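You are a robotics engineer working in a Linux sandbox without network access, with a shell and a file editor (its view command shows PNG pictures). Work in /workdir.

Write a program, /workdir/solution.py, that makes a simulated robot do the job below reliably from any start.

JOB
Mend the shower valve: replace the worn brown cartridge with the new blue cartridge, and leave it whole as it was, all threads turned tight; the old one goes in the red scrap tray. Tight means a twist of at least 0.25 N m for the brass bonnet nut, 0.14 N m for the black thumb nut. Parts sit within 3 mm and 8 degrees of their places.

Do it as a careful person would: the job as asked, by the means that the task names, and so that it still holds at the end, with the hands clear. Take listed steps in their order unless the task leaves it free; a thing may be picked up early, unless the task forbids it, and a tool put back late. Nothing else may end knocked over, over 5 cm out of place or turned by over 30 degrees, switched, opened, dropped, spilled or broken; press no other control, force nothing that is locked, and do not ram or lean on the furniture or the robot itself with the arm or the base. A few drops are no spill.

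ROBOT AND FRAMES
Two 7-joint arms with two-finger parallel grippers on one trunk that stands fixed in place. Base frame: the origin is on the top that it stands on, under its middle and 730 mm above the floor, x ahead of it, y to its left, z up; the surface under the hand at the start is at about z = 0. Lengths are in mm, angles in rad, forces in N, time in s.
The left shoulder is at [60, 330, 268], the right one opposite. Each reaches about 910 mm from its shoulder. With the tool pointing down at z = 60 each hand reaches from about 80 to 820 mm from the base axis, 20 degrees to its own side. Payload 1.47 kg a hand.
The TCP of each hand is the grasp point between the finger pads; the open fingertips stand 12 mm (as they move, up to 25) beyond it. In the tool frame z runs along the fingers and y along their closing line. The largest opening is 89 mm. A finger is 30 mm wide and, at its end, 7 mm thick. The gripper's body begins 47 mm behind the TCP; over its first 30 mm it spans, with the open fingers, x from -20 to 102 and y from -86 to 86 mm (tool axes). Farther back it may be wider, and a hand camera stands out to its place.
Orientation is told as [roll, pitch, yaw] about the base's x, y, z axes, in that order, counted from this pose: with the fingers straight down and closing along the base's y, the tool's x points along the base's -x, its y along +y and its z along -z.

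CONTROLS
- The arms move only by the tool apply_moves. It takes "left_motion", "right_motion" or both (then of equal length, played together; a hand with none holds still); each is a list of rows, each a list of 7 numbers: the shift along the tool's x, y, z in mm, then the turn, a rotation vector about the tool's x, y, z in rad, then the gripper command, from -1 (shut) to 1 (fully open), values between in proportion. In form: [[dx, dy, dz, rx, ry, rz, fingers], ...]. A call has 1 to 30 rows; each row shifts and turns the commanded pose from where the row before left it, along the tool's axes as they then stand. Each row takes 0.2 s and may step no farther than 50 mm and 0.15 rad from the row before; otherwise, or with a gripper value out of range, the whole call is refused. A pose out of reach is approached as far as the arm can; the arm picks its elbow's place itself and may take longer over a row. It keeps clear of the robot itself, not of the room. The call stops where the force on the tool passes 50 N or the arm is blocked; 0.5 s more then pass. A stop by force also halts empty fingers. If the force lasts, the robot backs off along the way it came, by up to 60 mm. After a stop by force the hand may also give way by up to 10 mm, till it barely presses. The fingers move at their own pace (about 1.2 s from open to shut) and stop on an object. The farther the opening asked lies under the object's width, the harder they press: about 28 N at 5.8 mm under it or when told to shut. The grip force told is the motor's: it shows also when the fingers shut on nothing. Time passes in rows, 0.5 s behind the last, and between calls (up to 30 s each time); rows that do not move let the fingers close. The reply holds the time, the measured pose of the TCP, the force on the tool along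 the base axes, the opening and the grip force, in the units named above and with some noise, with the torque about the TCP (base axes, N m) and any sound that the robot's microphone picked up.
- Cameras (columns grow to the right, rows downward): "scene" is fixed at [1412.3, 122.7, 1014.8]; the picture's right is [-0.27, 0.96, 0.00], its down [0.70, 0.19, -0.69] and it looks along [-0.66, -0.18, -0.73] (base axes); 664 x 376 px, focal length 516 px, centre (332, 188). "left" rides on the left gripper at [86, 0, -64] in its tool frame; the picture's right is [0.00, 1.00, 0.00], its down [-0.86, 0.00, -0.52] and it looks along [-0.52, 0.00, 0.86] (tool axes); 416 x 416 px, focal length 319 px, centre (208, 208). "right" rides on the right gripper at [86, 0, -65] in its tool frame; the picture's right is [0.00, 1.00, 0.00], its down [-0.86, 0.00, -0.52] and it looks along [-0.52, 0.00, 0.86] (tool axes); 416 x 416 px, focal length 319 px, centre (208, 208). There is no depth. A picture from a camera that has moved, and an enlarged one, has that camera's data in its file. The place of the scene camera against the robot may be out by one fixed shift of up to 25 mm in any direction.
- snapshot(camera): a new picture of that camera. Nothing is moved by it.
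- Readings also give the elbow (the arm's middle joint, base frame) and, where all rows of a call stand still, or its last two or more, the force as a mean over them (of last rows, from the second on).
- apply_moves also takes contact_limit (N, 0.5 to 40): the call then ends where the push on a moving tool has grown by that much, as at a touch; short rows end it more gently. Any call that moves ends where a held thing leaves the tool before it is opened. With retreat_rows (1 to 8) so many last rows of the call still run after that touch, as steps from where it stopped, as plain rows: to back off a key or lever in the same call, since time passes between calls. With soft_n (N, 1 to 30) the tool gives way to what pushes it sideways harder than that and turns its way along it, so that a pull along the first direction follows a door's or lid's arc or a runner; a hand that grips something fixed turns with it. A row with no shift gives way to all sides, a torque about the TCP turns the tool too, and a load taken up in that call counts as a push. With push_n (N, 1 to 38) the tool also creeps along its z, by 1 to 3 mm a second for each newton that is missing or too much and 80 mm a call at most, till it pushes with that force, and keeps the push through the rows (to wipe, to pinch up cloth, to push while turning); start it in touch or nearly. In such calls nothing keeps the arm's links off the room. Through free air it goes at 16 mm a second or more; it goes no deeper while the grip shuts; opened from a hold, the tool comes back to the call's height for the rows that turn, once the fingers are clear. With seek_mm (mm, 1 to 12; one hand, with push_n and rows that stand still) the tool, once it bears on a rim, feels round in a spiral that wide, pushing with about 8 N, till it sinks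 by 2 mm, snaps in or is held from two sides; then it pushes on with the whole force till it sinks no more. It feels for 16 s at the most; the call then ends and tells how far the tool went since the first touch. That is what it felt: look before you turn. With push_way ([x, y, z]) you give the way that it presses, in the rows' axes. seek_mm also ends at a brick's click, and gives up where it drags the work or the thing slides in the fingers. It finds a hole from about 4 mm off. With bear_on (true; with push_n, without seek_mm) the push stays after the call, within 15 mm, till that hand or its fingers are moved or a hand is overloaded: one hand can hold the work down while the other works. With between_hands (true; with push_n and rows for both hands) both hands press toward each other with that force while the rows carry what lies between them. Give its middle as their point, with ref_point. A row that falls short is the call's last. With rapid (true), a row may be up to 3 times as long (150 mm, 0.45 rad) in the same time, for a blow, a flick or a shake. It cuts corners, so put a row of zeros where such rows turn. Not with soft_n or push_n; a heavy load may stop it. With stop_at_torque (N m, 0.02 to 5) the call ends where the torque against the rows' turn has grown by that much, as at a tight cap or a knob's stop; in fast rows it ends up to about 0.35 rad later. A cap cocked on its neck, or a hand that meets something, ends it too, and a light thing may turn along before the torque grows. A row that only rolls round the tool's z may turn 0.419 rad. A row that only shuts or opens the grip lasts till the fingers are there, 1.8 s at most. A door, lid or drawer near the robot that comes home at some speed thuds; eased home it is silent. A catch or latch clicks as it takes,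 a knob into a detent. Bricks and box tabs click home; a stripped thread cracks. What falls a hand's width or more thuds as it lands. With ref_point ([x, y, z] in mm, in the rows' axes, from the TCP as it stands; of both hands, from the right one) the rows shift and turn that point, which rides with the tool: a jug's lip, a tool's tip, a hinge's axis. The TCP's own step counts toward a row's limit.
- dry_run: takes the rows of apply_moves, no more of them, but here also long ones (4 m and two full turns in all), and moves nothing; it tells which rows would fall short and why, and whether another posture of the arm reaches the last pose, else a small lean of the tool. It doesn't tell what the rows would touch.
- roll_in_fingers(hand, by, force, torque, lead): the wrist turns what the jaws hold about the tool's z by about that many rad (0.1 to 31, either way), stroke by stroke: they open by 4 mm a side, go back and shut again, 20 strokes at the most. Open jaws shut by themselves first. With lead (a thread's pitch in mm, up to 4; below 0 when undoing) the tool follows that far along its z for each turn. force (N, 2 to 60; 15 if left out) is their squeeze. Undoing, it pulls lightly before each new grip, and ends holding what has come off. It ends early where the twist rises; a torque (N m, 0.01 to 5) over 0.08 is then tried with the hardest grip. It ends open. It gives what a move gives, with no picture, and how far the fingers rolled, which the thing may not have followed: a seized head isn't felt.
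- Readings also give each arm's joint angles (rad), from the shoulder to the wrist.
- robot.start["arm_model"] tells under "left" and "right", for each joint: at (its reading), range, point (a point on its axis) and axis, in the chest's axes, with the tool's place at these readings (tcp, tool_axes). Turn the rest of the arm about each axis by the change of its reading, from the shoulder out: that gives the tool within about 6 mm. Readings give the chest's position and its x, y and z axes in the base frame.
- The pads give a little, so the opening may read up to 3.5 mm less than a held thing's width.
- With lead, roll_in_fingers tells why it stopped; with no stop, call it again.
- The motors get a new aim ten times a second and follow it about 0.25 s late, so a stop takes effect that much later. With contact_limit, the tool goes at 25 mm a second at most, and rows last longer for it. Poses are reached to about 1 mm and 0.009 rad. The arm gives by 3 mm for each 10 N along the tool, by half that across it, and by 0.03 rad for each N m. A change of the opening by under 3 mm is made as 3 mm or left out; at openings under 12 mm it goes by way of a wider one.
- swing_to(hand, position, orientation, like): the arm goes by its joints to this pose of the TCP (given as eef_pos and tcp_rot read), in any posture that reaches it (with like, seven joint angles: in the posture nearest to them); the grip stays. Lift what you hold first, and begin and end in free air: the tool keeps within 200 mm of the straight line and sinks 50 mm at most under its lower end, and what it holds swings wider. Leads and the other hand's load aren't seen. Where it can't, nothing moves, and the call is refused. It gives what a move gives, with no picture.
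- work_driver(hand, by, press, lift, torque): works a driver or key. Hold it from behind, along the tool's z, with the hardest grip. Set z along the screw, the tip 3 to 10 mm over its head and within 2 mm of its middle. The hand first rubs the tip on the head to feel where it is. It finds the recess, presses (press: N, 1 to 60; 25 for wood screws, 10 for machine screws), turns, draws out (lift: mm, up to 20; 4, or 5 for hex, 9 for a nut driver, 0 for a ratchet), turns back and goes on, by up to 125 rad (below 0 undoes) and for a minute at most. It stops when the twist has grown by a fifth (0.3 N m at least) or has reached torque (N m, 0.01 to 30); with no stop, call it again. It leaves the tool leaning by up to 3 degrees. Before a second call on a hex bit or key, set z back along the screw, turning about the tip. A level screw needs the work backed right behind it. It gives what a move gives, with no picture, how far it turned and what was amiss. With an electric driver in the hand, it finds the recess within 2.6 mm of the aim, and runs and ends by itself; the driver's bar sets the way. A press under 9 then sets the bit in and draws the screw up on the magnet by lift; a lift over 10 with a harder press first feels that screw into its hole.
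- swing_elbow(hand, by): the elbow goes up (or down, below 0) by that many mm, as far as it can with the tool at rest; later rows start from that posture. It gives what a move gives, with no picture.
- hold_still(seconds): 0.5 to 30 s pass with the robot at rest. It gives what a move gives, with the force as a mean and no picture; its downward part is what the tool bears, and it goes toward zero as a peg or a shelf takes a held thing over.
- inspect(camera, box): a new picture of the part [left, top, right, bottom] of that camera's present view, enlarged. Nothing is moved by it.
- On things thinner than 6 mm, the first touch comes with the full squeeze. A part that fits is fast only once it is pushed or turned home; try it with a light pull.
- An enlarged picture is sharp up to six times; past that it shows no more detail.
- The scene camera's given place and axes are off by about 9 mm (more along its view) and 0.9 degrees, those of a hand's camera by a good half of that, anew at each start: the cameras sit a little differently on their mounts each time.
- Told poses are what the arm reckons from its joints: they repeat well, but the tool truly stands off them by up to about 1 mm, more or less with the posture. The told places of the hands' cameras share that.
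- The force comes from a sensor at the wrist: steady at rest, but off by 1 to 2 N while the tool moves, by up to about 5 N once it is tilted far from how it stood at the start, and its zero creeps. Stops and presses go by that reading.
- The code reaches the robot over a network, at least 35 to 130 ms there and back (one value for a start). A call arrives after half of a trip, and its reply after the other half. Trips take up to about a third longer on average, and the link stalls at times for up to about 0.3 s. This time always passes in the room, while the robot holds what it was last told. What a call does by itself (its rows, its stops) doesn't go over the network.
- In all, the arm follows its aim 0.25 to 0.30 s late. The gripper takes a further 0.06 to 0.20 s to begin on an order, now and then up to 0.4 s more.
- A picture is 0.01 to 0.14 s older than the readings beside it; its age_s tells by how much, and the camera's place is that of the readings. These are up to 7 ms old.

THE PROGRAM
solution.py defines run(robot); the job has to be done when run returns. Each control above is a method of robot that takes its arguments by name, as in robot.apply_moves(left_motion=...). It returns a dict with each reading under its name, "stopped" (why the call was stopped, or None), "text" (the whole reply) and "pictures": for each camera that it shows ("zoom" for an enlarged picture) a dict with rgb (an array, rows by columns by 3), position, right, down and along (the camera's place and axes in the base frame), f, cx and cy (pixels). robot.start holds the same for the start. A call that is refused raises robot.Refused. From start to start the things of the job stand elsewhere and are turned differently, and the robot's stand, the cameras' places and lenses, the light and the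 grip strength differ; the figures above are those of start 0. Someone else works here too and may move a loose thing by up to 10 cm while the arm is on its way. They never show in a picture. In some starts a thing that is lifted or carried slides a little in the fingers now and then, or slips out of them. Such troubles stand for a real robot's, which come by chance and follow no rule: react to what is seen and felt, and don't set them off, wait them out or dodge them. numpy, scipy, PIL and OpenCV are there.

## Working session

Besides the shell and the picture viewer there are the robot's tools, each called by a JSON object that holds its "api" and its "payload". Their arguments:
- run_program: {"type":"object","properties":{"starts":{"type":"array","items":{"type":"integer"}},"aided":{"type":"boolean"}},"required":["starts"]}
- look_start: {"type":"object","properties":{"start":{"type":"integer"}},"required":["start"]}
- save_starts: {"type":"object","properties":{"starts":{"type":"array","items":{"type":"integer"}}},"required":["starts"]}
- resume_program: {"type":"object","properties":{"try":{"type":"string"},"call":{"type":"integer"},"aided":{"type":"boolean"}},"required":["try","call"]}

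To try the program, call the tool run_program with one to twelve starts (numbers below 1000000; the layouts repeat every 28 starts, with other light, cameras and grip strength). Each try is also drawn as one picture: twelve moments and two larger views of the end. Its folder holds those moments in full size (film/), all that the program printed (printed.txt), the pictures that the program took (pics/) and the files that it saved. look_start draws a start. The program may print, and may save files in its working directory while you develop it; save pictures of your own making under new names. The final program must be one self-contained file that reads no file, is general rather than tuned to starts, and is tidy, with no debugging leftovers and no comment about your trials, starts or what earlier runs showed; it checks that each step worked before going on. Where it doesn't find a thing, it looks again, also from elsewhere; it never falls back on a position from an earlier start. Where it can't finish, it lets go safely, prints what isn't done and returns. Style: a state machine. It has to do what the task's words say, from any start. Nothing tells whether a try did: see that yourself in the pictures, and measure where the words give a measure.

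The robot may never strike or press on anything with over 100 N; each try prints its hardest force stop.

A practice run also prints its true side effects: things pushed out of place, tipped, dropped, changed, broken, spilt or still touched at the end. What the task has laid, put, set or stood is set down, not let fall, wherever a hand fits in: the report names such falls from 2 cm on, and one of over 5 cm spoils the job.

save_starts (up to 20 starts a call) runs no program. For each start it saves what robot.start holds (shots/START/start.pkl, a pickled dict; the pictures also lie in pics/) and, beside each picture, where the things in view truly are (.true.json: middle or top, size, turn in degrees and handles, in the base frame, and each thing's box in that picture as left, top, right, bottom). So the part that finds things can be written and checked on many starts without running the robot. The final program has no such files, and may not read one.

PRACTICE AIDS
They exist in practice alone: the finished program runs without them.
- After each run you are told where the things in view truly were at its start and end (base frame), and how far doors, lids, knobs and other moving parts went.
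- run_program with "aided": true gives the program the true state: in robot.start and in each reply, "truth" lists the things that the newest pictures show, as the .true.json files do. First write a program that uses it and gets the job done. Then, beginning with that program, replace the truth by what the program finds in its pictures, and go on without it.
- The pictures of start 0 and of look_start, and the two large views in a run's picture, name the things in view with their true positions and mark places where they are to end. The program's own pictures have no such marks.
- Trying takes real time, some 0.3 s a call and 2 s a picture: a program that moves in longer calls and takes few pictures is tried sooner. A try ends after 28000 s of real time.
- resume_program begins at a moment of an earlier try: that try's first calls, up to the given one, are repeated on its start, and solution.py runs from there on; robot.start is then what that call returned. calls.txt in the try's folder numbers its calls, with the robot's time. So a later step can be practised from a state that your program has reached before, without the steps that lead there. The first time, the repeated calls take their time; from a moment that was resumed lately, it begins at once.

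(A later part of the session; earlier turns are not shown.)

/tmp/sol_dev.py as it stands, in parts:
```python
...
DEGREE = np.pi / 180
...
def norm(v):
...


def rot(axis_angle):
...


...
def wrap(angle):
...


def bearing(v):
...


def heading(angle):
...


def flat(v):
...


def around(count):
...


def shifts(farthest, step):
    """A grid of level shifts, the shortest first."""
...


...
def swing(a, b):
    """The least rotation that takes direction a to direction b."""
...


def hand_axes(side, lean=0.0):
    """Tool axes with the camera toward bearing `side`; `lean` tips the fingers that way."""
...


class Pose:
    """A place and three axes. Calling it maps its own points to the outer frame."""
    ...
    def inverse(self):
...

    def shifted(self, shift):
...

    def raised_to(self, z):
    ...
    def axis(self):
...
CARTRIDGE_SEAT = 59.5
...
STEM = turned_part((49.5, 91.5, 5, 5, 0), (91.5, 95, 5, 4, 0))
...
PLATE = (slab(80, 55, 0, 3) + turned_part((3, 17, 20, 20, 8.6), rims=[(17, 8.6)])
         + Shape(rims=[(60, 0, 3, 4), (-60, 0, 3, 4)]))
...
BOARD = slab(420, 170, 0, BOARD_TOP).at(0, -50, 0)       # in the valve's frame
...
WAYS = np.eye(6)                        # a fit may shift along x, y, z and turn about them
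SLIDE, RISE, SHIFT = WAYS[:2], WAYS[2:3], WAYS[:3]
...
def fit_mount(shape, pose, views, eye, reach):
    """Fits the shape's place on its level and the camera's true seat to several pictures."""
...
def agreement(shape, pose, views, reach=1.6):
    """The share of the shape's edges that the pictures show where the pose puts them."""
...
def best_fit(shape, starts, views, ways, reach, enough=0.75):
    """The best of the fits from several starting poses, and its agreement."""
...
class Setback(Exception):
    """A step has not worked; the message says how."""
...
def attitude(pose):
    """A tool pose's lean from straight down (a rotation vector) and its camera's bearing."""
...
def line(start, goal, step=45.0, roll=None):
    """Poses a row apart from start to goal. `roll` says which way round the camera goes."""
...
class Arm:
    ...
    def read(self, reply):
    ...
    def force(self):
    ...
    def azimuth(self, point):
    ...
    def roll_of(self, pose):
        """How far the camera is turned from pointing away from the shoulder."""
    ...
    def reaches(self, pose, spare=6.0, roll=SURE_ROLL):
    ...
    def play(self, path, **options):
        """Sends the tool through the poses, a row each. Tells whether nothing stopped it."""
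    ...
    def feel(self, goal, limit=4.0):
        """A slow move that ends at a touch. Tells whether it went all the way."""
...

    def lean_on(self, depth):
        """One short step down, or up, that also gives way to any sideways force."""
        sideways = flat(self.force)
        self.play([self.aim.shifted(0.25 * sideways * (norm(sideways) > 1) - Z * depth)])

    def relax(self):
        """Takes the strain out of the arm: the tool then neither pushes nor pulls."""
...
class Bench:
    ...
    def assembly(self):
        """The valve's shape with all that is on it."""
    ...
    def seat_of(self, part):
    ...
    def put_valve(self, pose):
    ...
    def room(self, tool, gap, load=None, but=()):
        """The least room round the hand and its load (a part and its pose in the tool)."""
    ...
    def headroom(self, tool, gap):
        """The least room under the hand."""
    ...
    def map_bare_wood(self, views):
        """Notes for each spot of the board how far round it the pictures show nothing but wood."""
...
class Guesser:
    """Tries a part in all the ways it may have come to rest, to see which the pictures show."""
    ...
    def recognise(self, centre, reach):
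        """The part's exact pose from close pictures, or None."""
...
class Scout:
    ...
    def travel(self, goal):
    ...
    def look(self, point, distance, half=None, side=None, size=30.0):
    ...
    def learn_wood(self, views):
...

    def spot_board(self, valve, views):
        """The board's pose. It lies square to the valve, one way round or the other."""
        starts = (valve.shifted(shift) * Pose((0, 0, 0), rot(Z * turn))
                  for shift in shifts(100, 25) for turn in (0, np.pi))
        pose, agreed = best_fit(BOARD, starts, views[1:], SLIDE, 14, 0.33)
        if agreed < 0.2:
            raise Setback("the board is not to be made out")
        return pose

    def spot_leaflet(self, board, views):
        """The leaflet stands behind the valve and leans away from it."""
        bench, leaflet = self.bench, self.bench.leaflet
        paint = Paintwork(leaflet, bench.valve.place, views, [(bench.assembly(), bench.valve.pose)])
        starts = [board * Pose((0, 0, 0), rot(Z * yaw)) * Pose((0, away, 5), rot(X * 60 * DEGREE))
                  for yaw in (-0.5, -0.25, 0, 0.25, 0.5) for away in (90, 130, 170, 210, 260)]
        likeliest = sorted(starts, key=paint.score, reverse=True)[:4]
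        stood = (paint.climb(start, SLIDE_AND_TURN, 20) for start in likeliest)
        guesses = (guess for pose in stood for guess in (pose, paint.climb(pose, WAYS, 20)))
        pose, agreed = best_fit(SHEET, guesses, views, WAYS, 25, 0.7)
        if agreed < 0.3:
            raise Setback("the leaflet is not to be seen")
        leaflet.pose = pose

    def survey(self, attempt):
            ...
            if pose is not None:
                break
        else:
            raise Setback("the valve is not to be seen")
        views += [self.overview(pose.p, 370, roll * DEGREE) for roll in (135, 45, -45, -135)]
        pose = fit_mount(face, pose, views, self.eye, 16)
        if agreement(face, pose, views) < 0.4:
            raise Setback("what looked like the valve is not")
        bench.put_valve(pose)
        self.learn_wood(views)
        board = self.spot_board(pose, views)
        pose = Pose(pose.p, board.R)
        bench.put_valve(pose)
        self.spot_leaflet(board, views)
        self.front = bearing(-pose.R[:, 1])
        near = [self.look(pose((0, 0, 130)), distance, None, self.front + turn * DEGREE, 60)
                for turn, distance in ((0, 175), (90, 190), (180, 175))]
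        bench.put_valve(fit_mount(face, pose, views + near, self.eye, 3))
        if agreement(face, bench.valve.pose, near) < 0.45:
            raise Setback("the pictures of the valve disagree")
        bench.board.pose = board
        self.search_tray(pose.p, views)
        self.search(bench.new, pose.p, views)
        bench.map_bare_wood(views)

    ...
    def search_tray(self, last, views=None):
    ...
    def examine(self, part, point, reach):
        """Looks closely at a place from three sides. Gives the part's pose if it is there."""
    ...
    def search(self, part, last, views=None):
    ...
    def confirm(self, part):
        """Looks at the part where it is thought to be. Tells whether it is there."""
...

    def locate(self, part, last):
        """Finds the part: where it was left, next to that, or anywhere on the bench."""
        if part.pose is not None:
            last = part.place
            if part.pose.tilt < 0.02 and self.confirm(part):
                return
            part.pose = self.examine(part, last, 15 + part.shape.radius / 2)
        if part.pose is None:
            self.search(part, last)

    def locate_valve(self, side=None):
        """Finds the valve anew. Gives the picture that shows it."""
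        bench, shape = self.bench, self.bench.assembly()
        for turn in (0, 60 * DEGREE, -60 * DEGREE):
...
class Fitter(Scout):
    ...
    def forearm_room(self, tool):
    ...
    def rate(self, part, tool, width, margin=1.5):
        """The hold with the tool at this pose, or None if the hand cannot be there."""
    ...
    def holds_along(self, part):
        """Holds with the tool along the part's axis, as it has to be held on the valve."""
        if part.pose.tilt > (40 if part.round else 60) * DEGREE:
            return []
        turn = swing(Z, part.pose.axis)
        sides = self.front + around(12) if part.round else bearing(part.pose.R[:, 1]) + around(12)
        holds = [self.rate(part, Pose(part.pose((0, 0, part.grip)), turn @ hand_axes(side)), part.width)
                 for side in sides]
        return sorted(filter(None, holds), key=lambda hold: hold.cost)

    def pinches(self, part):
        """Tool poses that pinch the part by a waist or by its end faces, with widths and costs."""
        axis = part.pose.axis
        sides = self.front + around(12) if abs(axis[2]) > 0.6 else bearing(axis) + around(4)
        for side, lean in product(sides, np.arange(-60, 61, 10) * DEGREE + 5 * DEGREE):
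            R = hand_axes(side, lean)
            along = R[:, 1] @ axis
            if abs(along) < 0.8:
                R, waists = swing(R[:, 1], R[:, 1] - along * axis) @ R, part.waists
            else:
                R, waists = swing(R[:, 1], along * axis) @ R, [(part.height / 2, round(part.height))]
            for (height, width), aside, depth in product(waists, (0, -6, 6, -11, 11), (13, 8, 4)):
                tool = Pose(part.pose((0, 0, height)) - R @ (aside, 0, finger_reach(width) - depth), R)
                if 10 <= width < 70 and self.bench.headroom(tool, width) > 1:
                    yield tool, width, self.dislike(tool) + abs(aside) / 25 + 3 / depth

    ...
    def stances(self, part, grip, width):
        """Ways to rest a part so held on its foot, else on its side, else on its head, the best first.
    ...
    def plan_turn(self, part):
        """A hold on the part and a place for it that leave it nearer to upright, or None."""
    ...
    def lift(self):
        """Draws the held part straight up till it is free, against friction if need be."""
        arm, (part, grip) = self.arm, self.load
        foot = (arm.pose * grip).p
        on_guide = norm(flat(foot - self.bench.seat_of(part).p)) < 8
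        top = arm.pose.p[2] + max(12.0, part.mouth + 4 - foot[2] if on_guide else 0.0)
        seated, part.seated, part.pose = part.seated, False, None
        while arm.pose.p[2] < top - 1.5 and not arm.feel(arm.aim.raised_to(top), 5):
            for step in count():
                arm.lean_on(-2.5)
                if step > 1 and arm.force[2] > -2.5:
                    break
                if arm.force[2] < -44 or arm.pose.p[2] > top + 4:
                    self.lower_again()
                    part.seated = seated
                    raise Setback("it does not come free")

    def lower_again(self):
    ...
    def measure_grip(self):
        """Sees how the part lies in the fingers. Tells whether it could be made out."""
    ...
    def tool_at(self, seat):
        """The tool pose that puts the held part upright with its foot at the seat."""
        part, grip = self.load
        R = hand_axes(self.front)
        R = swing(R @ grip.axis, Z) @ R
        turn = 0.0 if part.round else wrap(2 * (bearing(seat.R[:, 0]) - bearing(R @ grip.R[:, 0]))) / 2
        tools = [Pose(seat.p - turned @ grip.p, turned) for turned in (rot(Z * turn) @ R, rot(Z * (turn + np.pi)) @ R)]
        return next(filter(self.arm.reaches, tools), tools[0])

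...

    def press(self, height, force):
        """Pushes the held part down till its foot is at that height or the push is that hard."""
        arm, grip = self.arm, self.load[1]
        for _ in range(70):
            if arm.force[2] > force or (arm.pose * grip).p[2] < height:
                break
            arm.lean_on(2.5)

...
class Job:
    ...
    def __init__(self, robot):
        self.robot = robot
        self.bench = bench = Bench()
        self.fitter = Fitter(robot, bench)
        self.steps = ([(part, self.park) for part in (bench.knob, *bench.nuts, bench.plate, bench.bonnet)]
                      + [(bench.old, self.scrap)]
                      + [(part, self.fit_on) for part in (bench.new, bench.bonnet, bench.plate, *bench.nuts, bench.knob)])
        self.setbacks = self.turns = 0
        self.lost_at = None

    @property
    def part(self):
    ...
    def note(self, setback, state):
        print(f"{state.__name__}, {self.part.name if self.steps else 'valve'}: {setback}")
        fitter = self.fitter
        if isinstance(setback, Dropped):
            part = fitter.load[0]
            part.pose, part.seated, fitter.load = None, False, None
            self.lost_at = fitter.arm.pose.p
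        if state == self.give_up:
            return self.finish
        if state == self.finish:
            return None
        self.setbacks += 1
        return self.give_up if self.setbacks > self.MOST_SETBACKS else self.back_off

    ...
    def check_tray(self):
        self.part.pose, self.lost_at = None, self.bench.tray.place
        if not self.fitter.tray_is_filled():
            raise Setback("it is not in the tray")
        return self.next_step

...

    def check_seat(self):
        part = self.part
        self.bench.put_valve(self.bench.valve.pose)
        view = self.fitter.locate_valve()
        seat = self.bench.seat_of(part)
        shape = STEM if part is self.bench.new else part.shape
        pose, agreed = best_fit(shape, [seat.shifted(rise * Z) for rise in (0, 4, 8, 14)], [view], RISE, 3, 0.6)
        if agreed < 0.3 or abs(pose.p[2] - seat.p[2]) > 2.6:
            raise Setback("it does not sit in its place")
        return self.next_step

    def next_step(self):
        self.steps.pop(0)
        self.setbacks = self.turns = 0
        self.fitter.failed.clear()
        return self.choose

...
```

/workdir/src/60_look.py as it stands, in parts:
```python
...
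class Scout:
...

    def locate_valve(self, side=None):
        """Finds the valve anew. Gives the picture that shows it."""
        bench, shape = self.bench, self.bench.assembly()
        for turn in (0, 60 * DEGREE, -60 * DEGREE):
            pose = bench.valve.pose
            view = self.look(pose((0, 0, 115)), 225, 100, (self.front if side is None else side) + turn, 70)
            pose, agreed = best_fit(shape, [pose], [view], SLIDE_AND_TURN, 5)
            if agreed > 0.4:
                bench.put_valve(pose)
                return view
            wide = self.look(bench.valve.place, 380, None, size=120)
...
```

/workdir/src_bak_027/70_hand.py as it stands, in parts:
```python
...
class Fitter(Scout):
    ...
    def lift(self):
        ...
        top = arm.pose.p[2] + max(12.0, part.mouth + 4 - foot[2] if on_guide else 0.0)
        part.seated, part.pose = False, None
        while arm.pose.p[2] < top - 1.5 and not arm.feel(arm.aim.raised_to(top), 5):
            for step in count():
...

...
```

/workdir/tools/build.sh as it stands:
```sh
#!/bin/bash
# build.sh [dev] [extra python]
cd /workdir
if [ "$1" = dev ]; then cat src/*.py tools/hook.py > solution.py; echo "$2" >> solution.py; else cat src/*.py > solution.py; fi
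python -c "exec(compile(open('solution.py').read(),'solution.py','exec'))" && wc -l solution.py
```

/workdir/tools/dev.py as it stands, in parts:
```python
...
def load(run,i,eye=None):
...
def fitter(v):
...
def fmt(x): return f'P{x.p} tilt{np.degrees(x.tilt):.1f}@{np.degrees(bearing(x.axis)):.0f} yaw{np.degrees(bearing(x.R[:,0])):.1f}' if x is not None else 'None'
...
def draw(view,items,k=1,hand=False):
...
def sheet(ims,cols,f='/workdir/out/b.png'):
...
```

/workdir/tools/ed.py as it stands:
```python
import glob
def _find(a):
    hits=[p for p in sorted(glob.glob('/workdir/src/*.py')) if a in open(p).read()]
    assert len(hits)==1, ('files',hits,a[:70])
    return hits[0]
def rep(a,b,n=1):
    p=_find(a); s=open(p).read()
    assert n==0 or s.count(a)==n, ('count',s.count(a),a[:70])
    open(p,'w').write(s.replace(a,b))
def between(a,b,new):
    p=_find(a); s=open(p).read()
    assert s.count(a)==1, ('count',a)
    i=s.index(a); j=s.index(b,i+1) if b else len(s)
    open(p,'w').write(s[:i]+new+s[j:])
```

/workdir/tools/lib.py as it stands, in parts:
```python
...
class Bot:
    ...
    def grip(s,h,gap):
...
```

View /workdir/out/b.png

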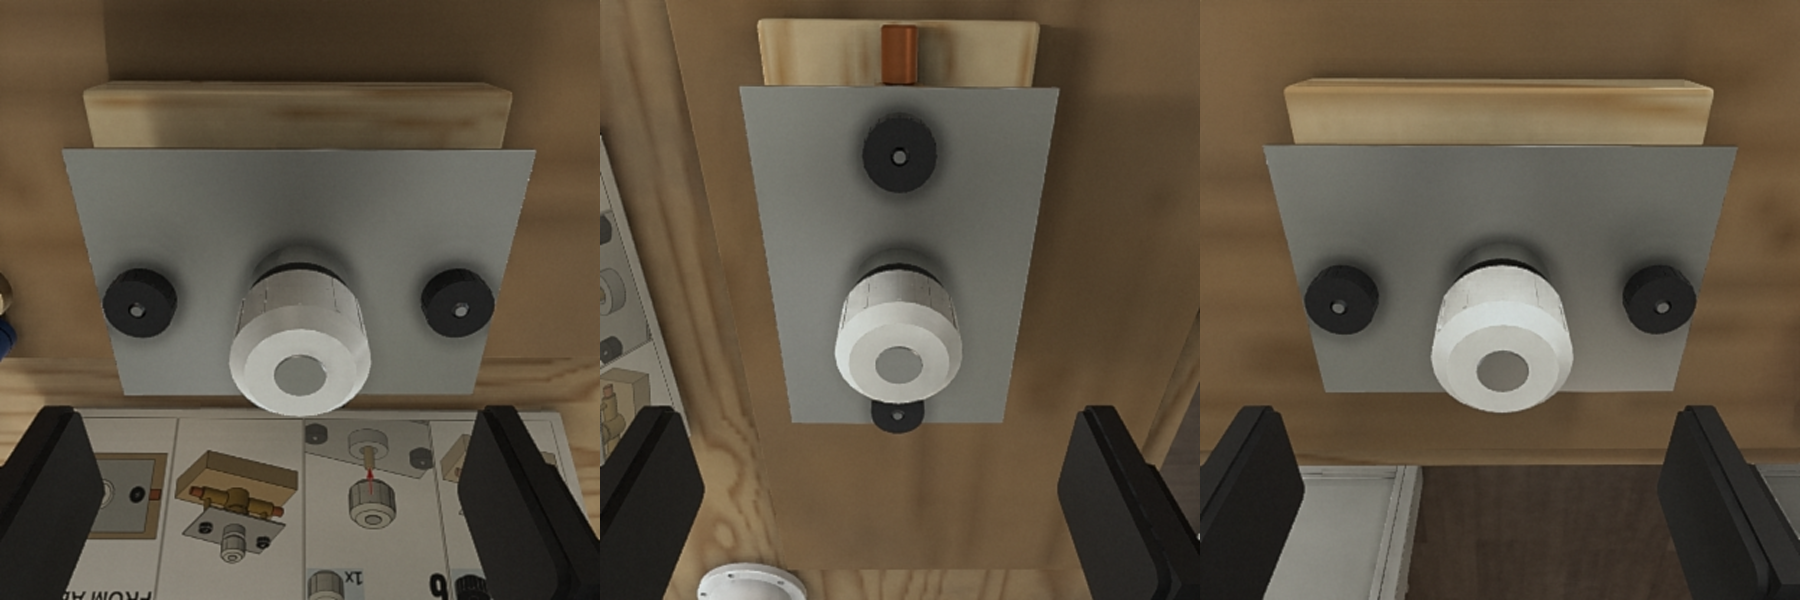

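```bash
cd /workdir && cat > /tmp/e.py <<'E'
exec(open('/workdir/tools/ed.py').read())

# ---- 1. survey
between('''    def spot_board(self, valve, views):''','''    def spot_leaflet(self, board, views):''','''    def spot_board(self, valve, views):
        """The board's pose. It lies square to the valve, one way round or the other."""
        ways_round = [valve * Pose((0, 0, 0), rot(Z * turn)) for turn in (0, np.pi)]
        fits = [best_fit(BOARD, map(start.shifted, shifts(50, 25)), views, SLIDE, 14, 0.45) for start in ways_round]
        pose, agreed = max(fits, key=lambda found: found[1])
        if agreed < 0.3:
            raise Setback("the board is not to be made out")
        return pose

''')
rep('''guesses, views, WAYS, 25, 0.7)
        if agreed < 0.3:''','''guesses, views, WAYS, 25, 0.85)
        if agreed < 0.45:''')
between('''        bench.put_valve(pose)
        self.learn_wood(views)''','''        self.search_tray(pose.p, views)''','''        bench.put_valve(pose)
        near = [self.look(pose((0, 0, 130)), distance, None, arm.azimuth(pose.p) + roll * DEGREE, 60)
                for roll, distance in ((-75, 175), (15, 190), (105, 175))]
        pose = fit_mount(face, pose, views + near, self.eye, 5)
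        if agreement(face, pose, near) < 0.45:
            raise Setback("the pictures of the valve disagree")
        bench.put_valve(pose)
        self.learn_wood(views)
        board = self.spot_board(pose, views[1:])
        bench.put_valve(Pose(pose.p, board.R))
        self.spot_leaflet(board, views)
        self.front, bench.board.pose = bearing(-board.R[:, 1]), board
''')

# ---- 2. pinches
between('''        axis = part.pose.axis
        sides = self.front''','''            along = R[:, 1] @ axis''','''        arm, axis = self.arm, part.pose.axis
        leans = np.arange(-55, 66, 10) * DEGREE
        if abs(axis[2]) > 0.6:
            turns = [hand_axes(side, lean) for side, lean in product(self.front + around(12), leans)]
        else:
            turns = [hand_axes(side, lean) for side, lean in product(bearing(axis) + around(4), leans)]
            turns += [rot(axis * roll) @ hand_axes(side, lean)
                      for side, lean, roll in product(bearing(axis) + around(2), leans[::2], (-0.7, -0.35, 0.35, 0.7))]
        for R in turns:
''')
rep('''                if 10 <= width < 70 and self.bench.headroom(tool, width) > 1:''','''                if 10 <= width < 70 and arm.reaches(tool, roll=arm.MOST_ROLL) and self.bench.headroom(tool, width) > 1:''')
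E
python /tmp/e.py && cat > /tmp/a.py <<'E'
exec(open('/workdir/tools/dev.py').read())
import os
n=max(int(f[1:4]) for f in os.listdir('/workdir/runs/029_start38') if f.endswith('.pkl'))
for i in range(30,n):
    v=load('029_start38',i)
    if v.bench.new.pose is not None and v.bench.old.pose is None and not v.bench.old.seated: break
print(i,fmt(v.bench.new.pose), fmt(v.bench.leaflet.pose))
f=fitter(v); b=v.bench
views=[load('029_start38',k) for k in range(5)]
for w in views: w.eye=v.eye
b.map_bare_wood(views)
t=time.time(); P=list(f.pinches(b.new)); print(len(P),time.time()-t)
t=time.time(); plan=f.plan_turn(b.new); print(time.time()-t)
if plan:
    h,pl=plan; print(fmt(h.tool),h.width,h.opening,h.cost, np.degrees(attitude(h.tool)[0]), f.arm.roll_of(h.tool)); print(fmt(pl), fmt(pl*(h.tool.inverse()*b.new.pose)))
E
python /tmp/a.py
```

```text
30 P[652.01 130.77  12.05] tilt63.0@134 yaw54.1 P[462.94  23.45   5.72] tilt60.3@-44 yaw45.6
446 0.30922365188598633
1.4020805358886719
P[633.23 141.69  40.47] tilt155.9@79 yaw-49.8 28 43 0.7248562725188541 [23.63 -4.55  0.  ] -1.5064627317012211
P[ 652.57 -277.46   42.76] tilt168.0@15 yaw14.9 P[ 683.09 -269.33   25.96] tilt90.0@-165 yaw104.9
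```

```bash
cd /workdir && cat >> /tmp/a.py <<'E'
ok=[(c,t,w) for t,w,c in P if f.rate(b.new,t,w)]
print(len(ok))
def span(pose):
    wrist = pose((0, 0, -247)) - f.arm.shoulder
    return np.hypot(wrist @ pose.axis, norm(np.cross(wrist, pose.axis)) - 76)
for c,t,w in sorted(ok,key=lambda o:o[0])[::max(1,len(ok)//12)]:
    print(round(c,2),fmt(t),w,round(span(t)), round(b.room(t,w+15,but=[b.new]),1), round(f.forearm_room(t),1), [(round(s[0],1),round(s[1],1)) for s in f.stances(b.new,t.inverse()*b.new.pose,w)[:2]])
E
python /tmp/a.py; sed -n 232,238p runs/029_start38/printed.txt | cut -c1-200; ls runs/029_start38; 
```

```text
30 P[652.01 130.77  12.05] tilt63.0@134 yaw54.1 P[462.94  23.45   5.72] tilt60.3@-44 yaw45.6
446 0.2848169803619385
1.277463436126709
P[633.23 141.69  40.47] tilt155.9@79 yaw-49.8 28 43 0.7248562725188541 [23.63 -4.55  0.  ] -1.5064627317012211
P[ 652.57 -277.46   42.76] tilt168.0@15 yaw14.9 P[ 683.09 -269.33   25.96] tilt90.0@-165 yaw104.9
43
0.6 P[631.08 147.05  36.36] tilt161.9@24 yaw-56.1 28 598 3.2 38.0 [(np.float64(5.9), 1.6)]
0.83 P[633.23 141.69  40.47] tilt155.9@79 yaw-49.8 28 596 16.3 38.0 [(4.9, 1.6), (5.1, 1.6)]
0.99 P[633.   141.46  41.46] tilt161.9@24 yaw-56.1 28 596 10.4 38.0 [(5.3, 1.6), (5.5, 1.6)]
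1.07 P[629.5  146.11  42.09] tilt155.9@79 yaw-49.8 28 595 12.1 38.0 [(4.9, 1.6), (5.1, 1.6)]
1.16 P[628.68 139.1   37.86] tilt139.6@58 yaw-53.7 28 533 5.5 38.0 [(4.9, 1.6), (5.1, 1.6)]
1.27 P[640.06 133.6   37.5 ] tilt155.9@79 yaw-49.8 28 597 24.0 38.0 [(4.9, 1.6), (5.1, 1.6)]
1.4 P[625.29 143.71  39.67] tilt139.6@58 yaw-53.7 28 533 6.3 38.0 [(4.9, 1.6), (5.1, 1.6)]
1.45 P[629.19 144.51  45.74] tilt155.9@79 yaw-49.8 28 594 14.7 38.0 [(4.9, 1.6), (5.1, 1.6)]
1.56 P[634.65 136.82  45.55] tilt161.9@24 yaw-56.1 28 594 16.2 38.0 [(5.3, 1.6), (5.5, 1.6)]
1.65 P[626.08 148.18  47.09] tilt155.9@79 yaw-49.8 28 593 11.2 38.0 [(4.9, 1.6), (5.1, 1.6)]
1.84 P[635.1  139.6   39.42] tilt148.5@94 yaw133.7 28 602 12.9 38.0 [(4.7, 1.6)]
1.97 P[621.1  145.34  44.23] tilt139.6@58 yaw-53.7 28 530 5.3 38.0 [(4.9, 1.6), (5.1, 1.6)]
2.13 P[628.06 149.42  39.83] tilt148.5@94 yaw133.7 28 602 7.2 38.0 [(np.float64(4.9), 1.6)]
2.45 P[631.48 141.45  45.38] tilt148.5@94 yaw133.7 28 600 16.9 38.0 [(4.7, 1.6)]
2.65 P[642.1  130.31  38.16] tilt148.5@94 yaw133.7 28 604 11.6 38.0 [(4.7, 1.6)]
== pick_up [new cartridge] call 225 t784 wall1748
    #226 t786 apply7 [604.5, 117.6, 155.9] [-0.246, -0.082, 1.948] F [0.4, -1.6, 1.1] gap 24.9 J 0.7 0.7 0.0 1.3 -0.0 0.8 1.9 E -3/192
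    #228 t790 apply14 [614.3, 151.8, 164.2] [0.002, 0.264, -2.422] F [-0.2, -1.1, 1.0] gap 24.9 J 0.5 0.8 0.4 1.1 -0.4 1.0 0.2 E -39/157
    #230 t792 apply7 [597.9, 161.1, 161.4] [0.203, 0.169, -1.534] F [0.3, -0.8, 1.2] gap 24.9 J 0.4 0.9 0.5 1.2 -0.5 1.0 -0.6 E -54/158
  examine new cartridge [622.39 160.97  33.64] 39.56 -> P[652.44 130.25  11.45] tilt62.9@134 yaw55.2 cpu3.9
  first_hold new cartridge -> None cpu0.0
== turn_upright [new cartridge] call 231 t792 wall1767
calls.txt
film
film.png
pics
printed.txt
solution.py
v000.pkl
v000.png
v001.pkl
v001.png
v002.pkl
v002.png
v003.pkl
v003.png
v004.pkl
v004.png
v005.pkl
v005.png
v006.pkl
v006.png
v007.pkl
v007.png
v008.pkl
v008.png
v009.pkl
v009.png
v010.pkl
v010.png
v011.pkl
v011.png
v012.pkl
v012.png
v013.pkl
v013.png
v014.pkl
v014.png
v015.pkl
v015.png
v016.pkl
v016.png
v017.pkl
v017.png
v018.pkl
v018.png
v019.pkl
v019.png
v020.pkl
v020.png
v021.pkl
v021.png
v022.pkl
v022.png
v023.pkl
v023.png
v024.pkl
v024.png
v025.pkl
v025.png
v026.pkl
v026.png
v027.pkl
v027.png
v028.pkl
v028.png
v029.pkl
v029.png
v030.pkl
v030.png
v031.pkl
v031.png
v032.pkl
v032.png
v033.pkl
v033.png
v034.pkl
v034.png
v035.pkl
v035.png
v036.pkl
v036.png
v037.pkl
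v037.png
v038.pkl
v038.png
v039.pkl
v039.png
v040.pkl
v040.png
v041.pkl
v041.png
v042.pkl
v042.png
v043.pkl
v043.png
v044.pkl
v044.png
v045.pkl
v045.png
v046.pkl
v046.png
v047.pkl
v047.png
v048.pkl
v048.png
v049.pkl
v049.png
v050.pkl
v050.png
v051.pkl
v051.png
v052.pkl
v052.png
v053.pkl
v053.png
v054.pkl
v054.png
v055.pkl
v055.png
v056.pkl
v056.png
v057.pkl
v057.png
v058.pkl
v058.png
```

```bash
cd /workdir && cat > /tmp/a.py <<'E'
exec(open('/workdir/tools/dev.py').read())
ims=[]
for r,i in (('029_start35',32),('029_start35',33),('029_start35',34)):
    v=load(r,i); b=v.bench
    print(fmt(b.valve.pose))
    ims.append(cv2.resize(draw(v,[(b.assembly(),b.valve.pose)],2),(660,660),interpolation=cv2.INTER_AREA))
sheet(ims,3)
E
python /tmp/a.py; grep -n "yaw4[0-9]\.[0-9] 0\.\|mount" runs/029_start35/printed.txt | head -24 | cut -c1-120
```

```text
P[ 522.87 -107.32    0.  ] tilt0.0@0 yaw45.4
P[ 522.87 -107.32    0.  ] tilt0.0@0 yaw45.4
P[ 522.93 -107.12    0.  ] tilt0.0@0 yaw44.3
15:    mount P[ 522.8  -107.46    0.  ] tilt0.0@0 yaw-135.1 [ 84.47  -1.64 -59.43] 0.77
16:    fit (v1 v2 v3 v4) (P[ 521.77 -108.85    0.  ] tilt0.0@0 yaw44.9 0.51)
17:    fit (v0 v1 v2 v3) (P[408.23   7.25   4.26] tilt60.2@-45 yaw45.0 0.94)
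22:    mount P[ 522.85 -107.16    0.  ] tilt0.0@0 yaw45.1 [ 84.74  -1.5  -59.43] 0.73
32:    fit (v11) (P[ 522.59 -107.38    0.  ] tilt0.0@0 yaw44.8 0.66)
51:    fit (v12) (P[ 522.67 -107.31    0.  ] tilt0.0@0 yaw44.9 0.67)
84:    fit (v13) (P[ 522.81 -107.11    0.  ] tilt0.0@0 yaw45.1 0.67)
118:    fit (v14) (P[ 522.9  -107.21    0.  ] tilt0.0@0 yaw45.2 0.60)
138:    fit (v15) (P[ 523.31 -107.62    0.  ] tilt0.0@0 yaw45.2 0.48)
170:    fit (v16) (P[ 522.72 -106.88    0.  ] tilt0.0@0 yaw45.2 0.52)
183:    fit (v18) (P[689.69   1.02 209.59] tilt30.1@-155 yaw47.6 0.88)
184:    fit (v18) (P[689.43   0.77 209.53] tilt29.9@-155 yaw47.6 0.90)
219:    fit (v23) (P[ 522.86 -107.29    0.  ] tilt0.0@0 yaw45.2 0.51)
220:    fit (v24) (P[ 522.77 -107.25    0.  ] tilt0.0@0 yaw45.2 0.60)
232:    fit (v25) (P[ 522.51 -107.45    0.  ] tilt0.0@0 yaw45.2 0.52)
233:    fit (v25) (P[ 522.51 -107.45   60.77] tilt0.0@0 yaw45.2 0.64)
251:    fit (v28) (P[ 522.87 -107.15    0.  ] tilt0.0@0 yaw45.2 0.52)
252:    fit (v29) (P[ 522.62 -107.01    0.  ] tilt0.0@0 yaw45.2 0.62)
269:    fit (v30) (P[ 522.87 -107.32    0.  ] tilt0.0@0 yaw45.4 0.52)
270:    fit (v30) (P[ 522.87 -107.32   88.28] tilt0.0@0 yaw45.4 0.61)
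289:    fit (v33) (P[ 522.93 -107.12    0.  ] tilt0.0@0 yaw44.3 0.55)
302:    fit (v34) (P[ 524.06 -106.97    0.  ] tilt0.0@0 yaw45.0 0.31)
304:    fit (v35) (P[ 522.47 -106.17    0.  ] tilt0.0@0 yaw45.1 0.41)
306:    fit (v36) (P[ 523.11 -107.62    0.  ] tilt0.0@0 yaw45.1 0.27)
```

View /workdir/out/b.png

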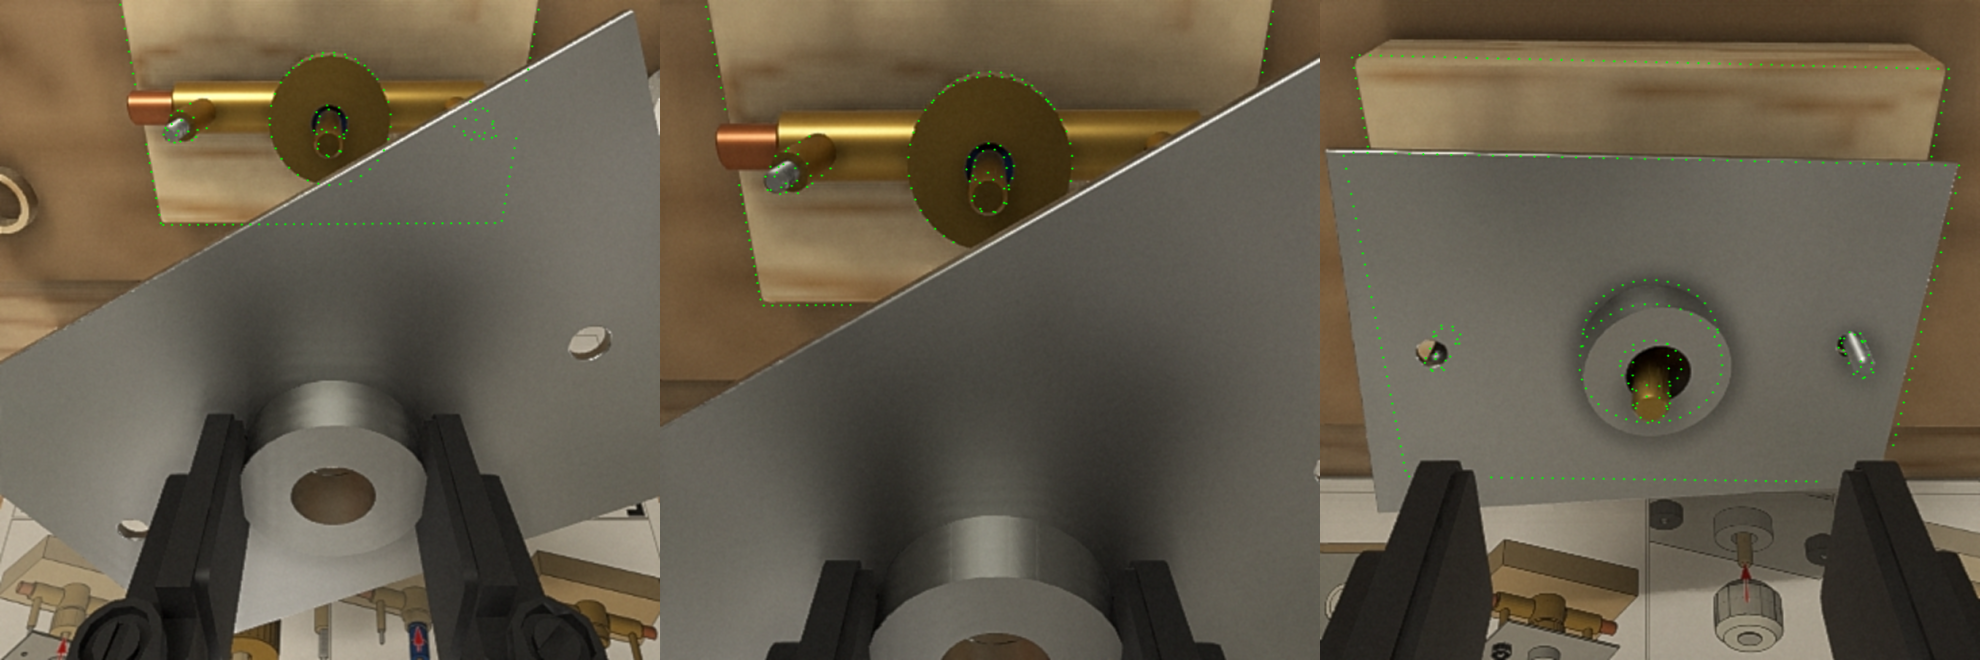

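```bash
cd /workdir && sed -n 144,192p runs/029_start38/printed.txt | cut -c1-260
```

```text
== take_off [brass bonnet nut] call 134 t574 wall1237
    #135 t576 apply10 [608.8, -125.9, 244.9] [-0.002, -0.004, 2.351] F [0.0, -1.4, -0.6] gap 54.3 J 0.1 0.4 0.3 1.5 -0.1 1.3 1.2 E -20/250
    #136 t577 apply1 [608.4, -122.6, 245.2] [-0.004, -0.003, 2.359] F [-0.3, -0.7, -0.1] gap 54.3 J 0.1 0.4 0.3 1.5 -0.1 1.3 1.2 E -20/250
    fit (v15) (P[ 593.84 -106.65    0.  ] tilt0.0@0 yaw45.3 0.57)
  first_hold brass bonnet nut -> Hold([ 593.84 -106.65  122.  ] lean[0. 0. 0.] side-15 w50 o65 c0.58) cpu0.0
    #139 t579 apply1 [608.5, -123.0, 245.2] [-0.004, -0.003, 2.359] F [-0.2, -0.8, -0.3] gap 64.4 J 0.1 0.4 0.3 1.5 -0.1 1.3 1.2 E -20/250
    #140 t581 apply7 [594.1, -106.0, 142.8] [-0.003, 0.0, 2.882] F [0.6, -1.1, -0.3] gap 64.4 J 0.1 0.5 0.3 1.7 -0.2 1.0 0.8 E -32/240
    #141 t583 apply5c [594.0, -105.9, 122.5] [-0.001, 0.0, 2.882] F [-0.1, -1.1, -0.2] gap 64.4 J 0.1 0.5 0.3 1.7 -0.2 1.0 0.8 E -32/235
    #142 t585 apply1 [593.6, -107.1, 122.8] [0.0, 0.0, 2.878] F [-0.7, -4.1, -0.4] gap 49.6 J 0.1 0.5 0.3 1.7 -0.2 1.0 0.8 E -32/235
    #143 t586 apply1 [593.6, -107.1, 122.8] [0.0, 0.0, 2.878] F [0.2, -3.7, -0.5] gap 49.6 J 0.1 0.5 0.3 1.7 -0.2 1.0 0.8 E -32/235
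    #144 t586 apply1 [593.6, -107.1, 122.8] [0.0, 0.0, 2.88] F [-0.6, -2.7, 0.5] gap 49.6 J 0.1 0.5 0.3 1.7 -0.2 1.0 0.8 E -32/235
    #145 t658 roll_0 [593.6, -106.9, 127.3] [0.0, -0.007, 0.438] F [-0.1, -1.0, -0.4] gap 73.9 J -0.2 0.6 0.8 1.7 -0.5 1.0 -2.9 E -88/221 fingers rolled: -16.406 strokes: 6
    #146 t659 apply1 [593.6, -106.9, 127.3] [0.0, -0.007, 0.438] F [0.0, -1.0, -0.4] gap 58.0 J -0.2 0.6 0.8 1.7 -0.5 1.0 -2.9 E -88/221
      lean 125.9:-0
    #148 t666 apply30 [593.4, -106.9, 124.6] [0.002, -0.002, 2.538] F [0.1, -1.0, 0.1] gap 58.0 J 0.4 0.5 0.0 1.7 -0.0 1.0 1.0 E -4/238
    #149 t668 apply5 [593.7, -106.8, 125.5] [0.002, -0.003, 1.841] F [-0.1, -1.0, 0.3] gap 58.0 J 0.5 0.5 -0.1 1.7 0.0 1.0 1.7 E 7/238
    #150 t670 apply1 [593.5, -106.6, 125.5] [0.002, -0.003, 1.843] F [-0.1, -1.1, 0.5] gap 50.1 J 0.5 0.5 -0.1 1.7 0.0 1.0 1.7 E 7/238
    #151 t676 apply29 [593.9, -106.8, 126.0] [0.004, -0.002, -0.436] F [-1.0, -1.6, 2.8] gap 50.1 J -0.1 0.5 0.6 1.7 -0.4 1.0 -2.1 E -64/229
    #152 t677 apply1 [593.8, -106.9, 126.0] [0.004, -0.002, -0.44] F [-0.2, -1.2, 0.5] gap 50.1 J -0.1 0.5 0.6 1.7 -0.3 1.0 -2.1 E -64/229
    #153 t678 apply1 [593.6, -106.7, 127.3] [0.004, -0.002, -0.442] F [-0.4, -1.4, -1.4] gap 50.1 J -0.1 0.5 0.6 1.7 -0.3 1.0 -2.1 E -64/230
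    #154 t679 apply1 [593.9, -107.0, 129.5] [0.004, -0.002, -0.442] F [-0.2, -0.8, -1.2] gap 50.1 J -0.1 0.5 0.6 1.7 -0.3 1.0 -2.1 E -63/230
    #155 t680 apply1 [593.8, -107.0, 131.2] [0.004, -0.004, -0.442] F [-0.5, -0.5, -0.9] gap 50.1 J -0.1 0.5 0.6 1.7 -0.3 1.0 -2.1 E -63/231
  stroke_and_pull brass bonnet nut -> True cpu0.0
    #156 t682 apply4c [593.8, -107.0, 144.0] [0.004, 0.0, -0.442] F [-0.6, -0.9, -0.4] gap 21.3 J -0.1 0.5 0.6 1.7 -0.3 1.0 -2.1 E -61/234 r4: the held thing left the tool
take_off, brass bonnet nut: it slipped out of the fingers
== back_off [brass bonnet nut] call 156 t682 wall1545
    #157 t683 apply1 [593.9, -107.2, 143.9] [0.004, 0.0, -0.444] F [-0.3, -0.7, -0.5] gap 29.7 J -0.1 0.5 0.6 1.7 -0.3 1.0 -2.1 E -61/234
    #158 t686 apply11c [594.3, -106.7, 184.0] [0.004, 0.0, -0.442] F [-0.2, -1.0, 0.1] gap 29.7 J -0.1 0.5 0.6 1.6 -0.3 1.1 -2.1 E -56/242
== pick_up [brass bonnet nut] call 158 t686 wall1551
    #159 t688 apply6 [593.2, -107.1, 338.9] [-0.004, 0.002, -0.389] F [-0.3, -1.2, -0.3] gap 29.7 J -0.1 0.4 0.7 1.2 -0.3 1.6 -2.2 E -43/246
    #161 t691 apply12 [593.8, -106.6, 339.5] [-0.004, -0.002, -1.96] F [-0.3, -1.1, -0.1] gap 29.7 J 0.1 0.4 0.4 1.2 -0.2 1.6 -0.7 E -26/249
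    #163 t694 apply12 [593.9, -107.0, 339.1] [0.004, -0.003, 2.752] F [-0.1, -1.2, 0.3] gap 29.7 J 0.3 0.4 0.2 1.2 -0.1 1.5 0.8 E -13/251
    #165 t697 apply12 [594.3, -106.7, 339.2] [0.0, 0.003, 1.178] F [-0.2, -0.8, -0.1] gap 29.7 J 0.4 0.4 -0.0 1.2 0.0 1.5 2.4 E 1/252
  places [ 594. -107.  105.] [626. -70. 100.] [ 558. -139.  100.] [ 594. -111.  146.] [703.  87.  37.] 8 cpu3.2
    #167 t702 apply4 [592.6, -118.1, 215.7] [-0.003, -0.003, 1.62] F [0.1, -1.3, 0.3] gap 29.7 J 0.4 0.4 0.0 1.6 -0.0 1.2 1.9 E -3/257
    #169 t706 apply14 [604.8, -104.0, 214.8] [0.002, 0.0, -2.744] F [-0.3, -0.7, 0.2] gap 29.7 J 0.1 0.4 0.3 1.5 -0.1 1.2 0.1 E -27/245
    #171 t709 apply14 [587.7, -97.5, 215.5] [0.002, -0.002, -0.818] F [-0.1, -1.8, 0.5] gap 29.7 J -0.1 0.4 0.6 1.6 -0.3 1.2 -1.7 E -52/248
  examine brass bonnet nut [ 593.84 -106.65  105.  ] 24.09 -> P[ 593.5  -106.56   92.7 ] tilt0.0@82 yaw43.6 cpu2.1
  first_hold brass bonnet nut -> Hold([ 593.5  -106.56  126.7 ] lean[ 0. -0.  0.] side-75 w50 o65 c0.48) cpu0.0
    #174 t713 apply1 [587.8, -97.8, 215.2] [0.0, 0.0, -0.822] F [-0.3, -1.5, -0.2] gap 64.4 J -0.1 0.4 0.6 1.6 -0.3 1.2 -1.7 E -52/248
    #175 t719 apply29 [593.8, -106.3, 146.2] [0.003, 0.0, 1.833] F [-0.3, -1.1, 0.2] gap 64.4 J 0.4 0.4 0.0 1.7 -0.0 1.0 1.7 E -4/243
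    #176 t721 apply5c [593.7, -106.6, 126.2] [0.003, 0.0, 1.833] F [-0.4, -0.8, -0.2] gap 64.4 J 0.3 0.5 0.1 1.7 -0.0 1.0 1.7 E -8/238
    #177 t723 apply1 [593.7, -106.6, 126.1] [0.003, 0.0, 1.833] F [-0.2, -0.7, 0.1] gap 49.3 J 0.3 0.5 0.1 1.7 -0.0 1.0 1.7 E -8/238
    #178 t724 apply3c [593.7, -106.6, 126.1] [0.003, 0.0, 1.833] F [-0.1, -0.8, -0.1] gap 49.3 J 0.3 0.5 0.1 1.7 -0.0 1.0 1.7 E -8/238 r2: TOUCH
      lean 128.6:-1 131.5:-1 134.0:-1
    #182 t728 apply2c [593.3, -106.5, 138.2] [0.002, 0.0, 1.833] F [0.0, -0.9, -1.0] gap 49.3 J 0.3 0.5 0.1 1.7 -0.0 1.0 1.7 E -8/241
== park [brass bonnet nut] call 182 t728 wall1624
== put_aside [brass bonnet nut] call 182 t728 wall1624
    fit (v23) (P[ 593.37 -106.86  104.61] tilt0.1@-124 yaw43.0 0.79)
```

```bash
cd /workdir && cat > /tmp/e.py <<'E'
exec(open('/workdir/tools/ed.py').read())

# ---- locate_valve
between('''    def locate_valve(self, side=None):''',None,'''    def locate_valve(self):
        """Sees where the valve stands as the arm reckons from close by. Gives the last picture of it."""
        bench = self.bench
        for turn in (0, 60 * DEGREE, -60 * DEGREE):
            view = self.look(bench.valve.pose((0, 0, 115)), 225, 100, self.front + turn, 70)
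            pose, agreed = best_fit(bench.assembly(), [bench.valve.pose], [view], SLIDE, 4)
            if agreed > 0.35:
                bench.put_valve(pose)
                break
        return view


''')
E
cat tools/ed.py
```

```text
import glob
def _find(a):
    hits=[p for p in sorted(glob.glob('/workdir/src/*.py')) if a in open(p).read()]
    assert len(hits)==1, ('files',hits,a[:70])
    return hits[0]
def rep(a,b,n=1):
    p=_find(a); s=open(p).read()
    assert n==0 or s.count(a)==n, ('count',s.count(a),a[:70])
    open(p,'w').write(s.replace(a,b))
def between(a,b,new):
    p=_find(a); s=open(p).read()
    assert s.count(a)==1, ('count',a)
    i=s.index(a); j=s.index(b,i+1) if b else len(s)
    open(p,'w').write(s[:i]+new+s[j:])
```

```bash
cd /workdir && cat >> /tmp/e.py <<'E'

# ---- locate keeps the way round
between('''    def locate(self, part, last):''','''    def locate_valve(self):''','''    def locate(self, part, last):
        """Finds the part: where it was left, next to that, or anywhere round its last known pose."""
        if part.pose is not None:
            last = part.pose
            if part.pose.tilt < 0.02 and self.confirm(part):
                return
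            part.pose = self.examine(part, part.place, 15 + part.shape.radius / 2)
        if part.pose is None:
            self.search(part, last(part.shape.middle))
        if part.pose.R[:, 0] @ last.R[:, 0] < 0:        # it looks the same both ways round
            part.pose = part.pose * Pose((0, 0, 0), rot(Z * np.pi))

''')
rep('''            part = fitter.load[0]
            part.pose, part.seated, fitter.load = None, False, None
            self.lost_at = fitter.arm.pose.p
''','''            part, grip = fitter.load
            part.pose, part.seated, fitter.load = None, False, None
            self.lost_at = fitter.arm.pose * grip
''')
rep('''self.part.pose, self.lost_at = None, self.bench.tray.place''','''self.part.pose, self.lost_at = None, self.bench.tray.pose''')
rep('''        self.lost_at = None
''','''        self.lost_at = None             # the last known pose of a part that has gone astray
''')

# ---- holds for the plate
between('''        turn = swing(Z, part.pose.axis)
        sides''','''    def pinches(self, part):''','''        turn, holds = swing(Z, part.pose.axis), []
        best_side = self.front if part.round else bearing(-part.pose.R[:, 1])
        for aside in wrap(around(12)):
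            hold = self.rate(part, Pose(part.pose((0, 0, part.grip)), turn @ hand_axes(best_side + aside)), part.width)
            if hold:
                hold.cost += 0 if part.round else 0.6 * abs(aside)      # held askew, the plate hides a stud
                holds.append(hold)
        return sorted(holds, key=lambda hold: hold.cost)

''')

# ---- lift
rep('''        seated, part.seated, part.pose = part.seated, False, None
''','''        part.seated, part.pose = False, None
''')
rep('''                if arm.force[2] < -44 or arm.pose.p[2] > top + 4:
                    self.lower_again()
                    part.seated = seated
''','''                if arm.force[2] < (-18 if part.thread else -44) or arm.pose.p[2] > top + 4:
                    self.lower_again()
                    part.seated = on_guide
''')

# ---- tool_at, slip_over
rep('''        turn = 0.0 if part.round else wrap(2 * (bearing(seat.R[:, 0]) - bearing(R @ grip.R[:, 0]))) / 2
''','''        turn = 0.0 if part.round else bearing(seat.R[:, 0]) - bearing(R @ grip.R[:, 0])
''')
between('''        arm, (part, grip) = self.arm, self.load
        tool = self.tool_at(seat)''','''    def press(self, height, force):''','''        arm, part = self.arm, self.load[0]
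        stem = CARTRIDGE_SEAT + 95 if part in (self.bench.plate, self.bench.bonnet) else 0
        self.travel(self.tool_at(seat.raised_to(max(part.mouth + 12, stem + 7))))
        on = part.mouth - 2 if part.round else seat.p[2] + 6       # the plate may hang on one stud
        for shift in [0 * X] + [r * heading(a) for r, n in ((0, 1), (1.0, 4), (1.9, 6)) for a in around(n) + r]:
            arm.home_in(self.tool_at(seat.shifted(shift).raised_to(part.mouth + 3)))
            arm.feel(self.tool_at(seat.shifted(shift - 2 * Z)), 3)
            self.press(on - 2, 20 if part.round and not part.thread else 7)
            if (arm.pose * self.load[1]).p[2] < on:
                return
            arm.relax()
            arm.play(line(arm.aim, arm.aim.shifted(Z * (part.mouth + 12 - (arm.pose * self.load[1]).p[2])), 6))
            self.measure_grip()
        raise Setback("it does not find its way on")

''')
rep('''    def lean_on(self, depth):''','''    def home_in(self, goal):
        """Comes down on the goal by short steps, each of which makes up for the last one's error."""
        for rise in (6, 3, 0):
            self.aim = self.pose
            if not self.feel(goal.shifted(rise * Z), 3):
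                break

    def lean_on(self, depth):''')

# ---- check_seat
between('''    def check_seat(self):''','''    def next_step(self):''','''    def check_seat(self):
        fitter, bench, part = self.fitter, self.bench, self.part
        bench.put_valve(bench.valve.pose)
        view, seat = fitter.locate_valve(), bench.seat_of(part)
        shape = STEM if part is bench.new else part.shape
        pose, agreed = best_fit(shape, [seat.shifted(rise * Z) for rise in (0, 4, 8, 14)], [view], RISE, 3, 0.6)
        if agreed < 0.45 and part is not bench.new:
            pose = fitter.examine(part, part.place, 15)
        square = pose is not None and norm(flat(pose.p - seat.p)) < 3 and pose.tilt < 4 * DEGREE
        if square and abs(pose.p[2] - seat.p[2]) < 2.6:
            return self.next_step
        part.pose, part.seated, self.lost_at = pose, square and part.round, seat
        raise Setback("it does not sit in its place")

''')
E
python /tmp/e.py && tools/build.sh && cat > /tmp/a.py <<'E'
exec(open('/workdir/tools/dev.py').read())
r='029_start35'
for i in (34,36,38):
    v=load(r,i); b=v.bench; b.put_valve(load(r,32).bench.valve.pose)
    p,a=best_fit(b.assembly(),[b.valve.pose],[v],SLIDE,4); print(fmt(p),a)
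    seat=b.seat_of(b.plate)
    p,a=best_fit(PLATE,[seat.shifted(k*Z) for k in (0,4,8,14)],[v],RISE,3,0.6); print(' ',fmt(p),a)
vs=[load(r,i) for i in (34,36,38)]
t=time.time(); p=Guesser(b,b.plate,vs).recognise(b.plate.place,15); print(fmt(p),time.time()-t)
b.plate.pose=p; b.plate.seated=False
f=fitter(v); f.bench=b
for h in f.holds_along(b.plate)[:4]: print(fmt(h.tool),h.cost,h.opening)
E
python /tmp/a.py
```

```text
1985 solution.py
P[ 523.76 -107.18    0.  ] tilt0.0@0 yaw45.4 0.2973347780450228
  P[ 522.87 -107.32  116.28] tilt0.0@0 yaw45.4 0.25156871161510364
P[ 523.15 -107.42    0.  ] tilt0.0@0 yaw45.4 0.2617099803532368
  P[ 522.87 -107.32  125.26] tilt0.0@0 yaw45.4 0.22915779837419972
P[ 522.64 -107.31    0.  ] tilt0.0@0 yaw45.4 0.33015354597676355
  P[ 522.87 -107.32  128.2 ] tilt0.0@0 yaw45.4 0.2122423061376668
P[ 524.97 -108.6   127.09] tilt8.5@-115 yaw41.6 3.589142322540283
P[ 523.07 -112.6   156.76] tilt171.5@65 yaw-47.7 0.4522030698408479 55
P[ 523.07 -112.6   156.76] tilt171.5@65 yaw-18.0 0.8714748253321912 55
P[ 523.07 -112.6   156.76] tilt171.5@65 yaw-77.6 0.9008627509318108 55
P[ 523.07 -112.6   156.76] tilt171.5@65 yaw11.8 1.34271372337066 55
```

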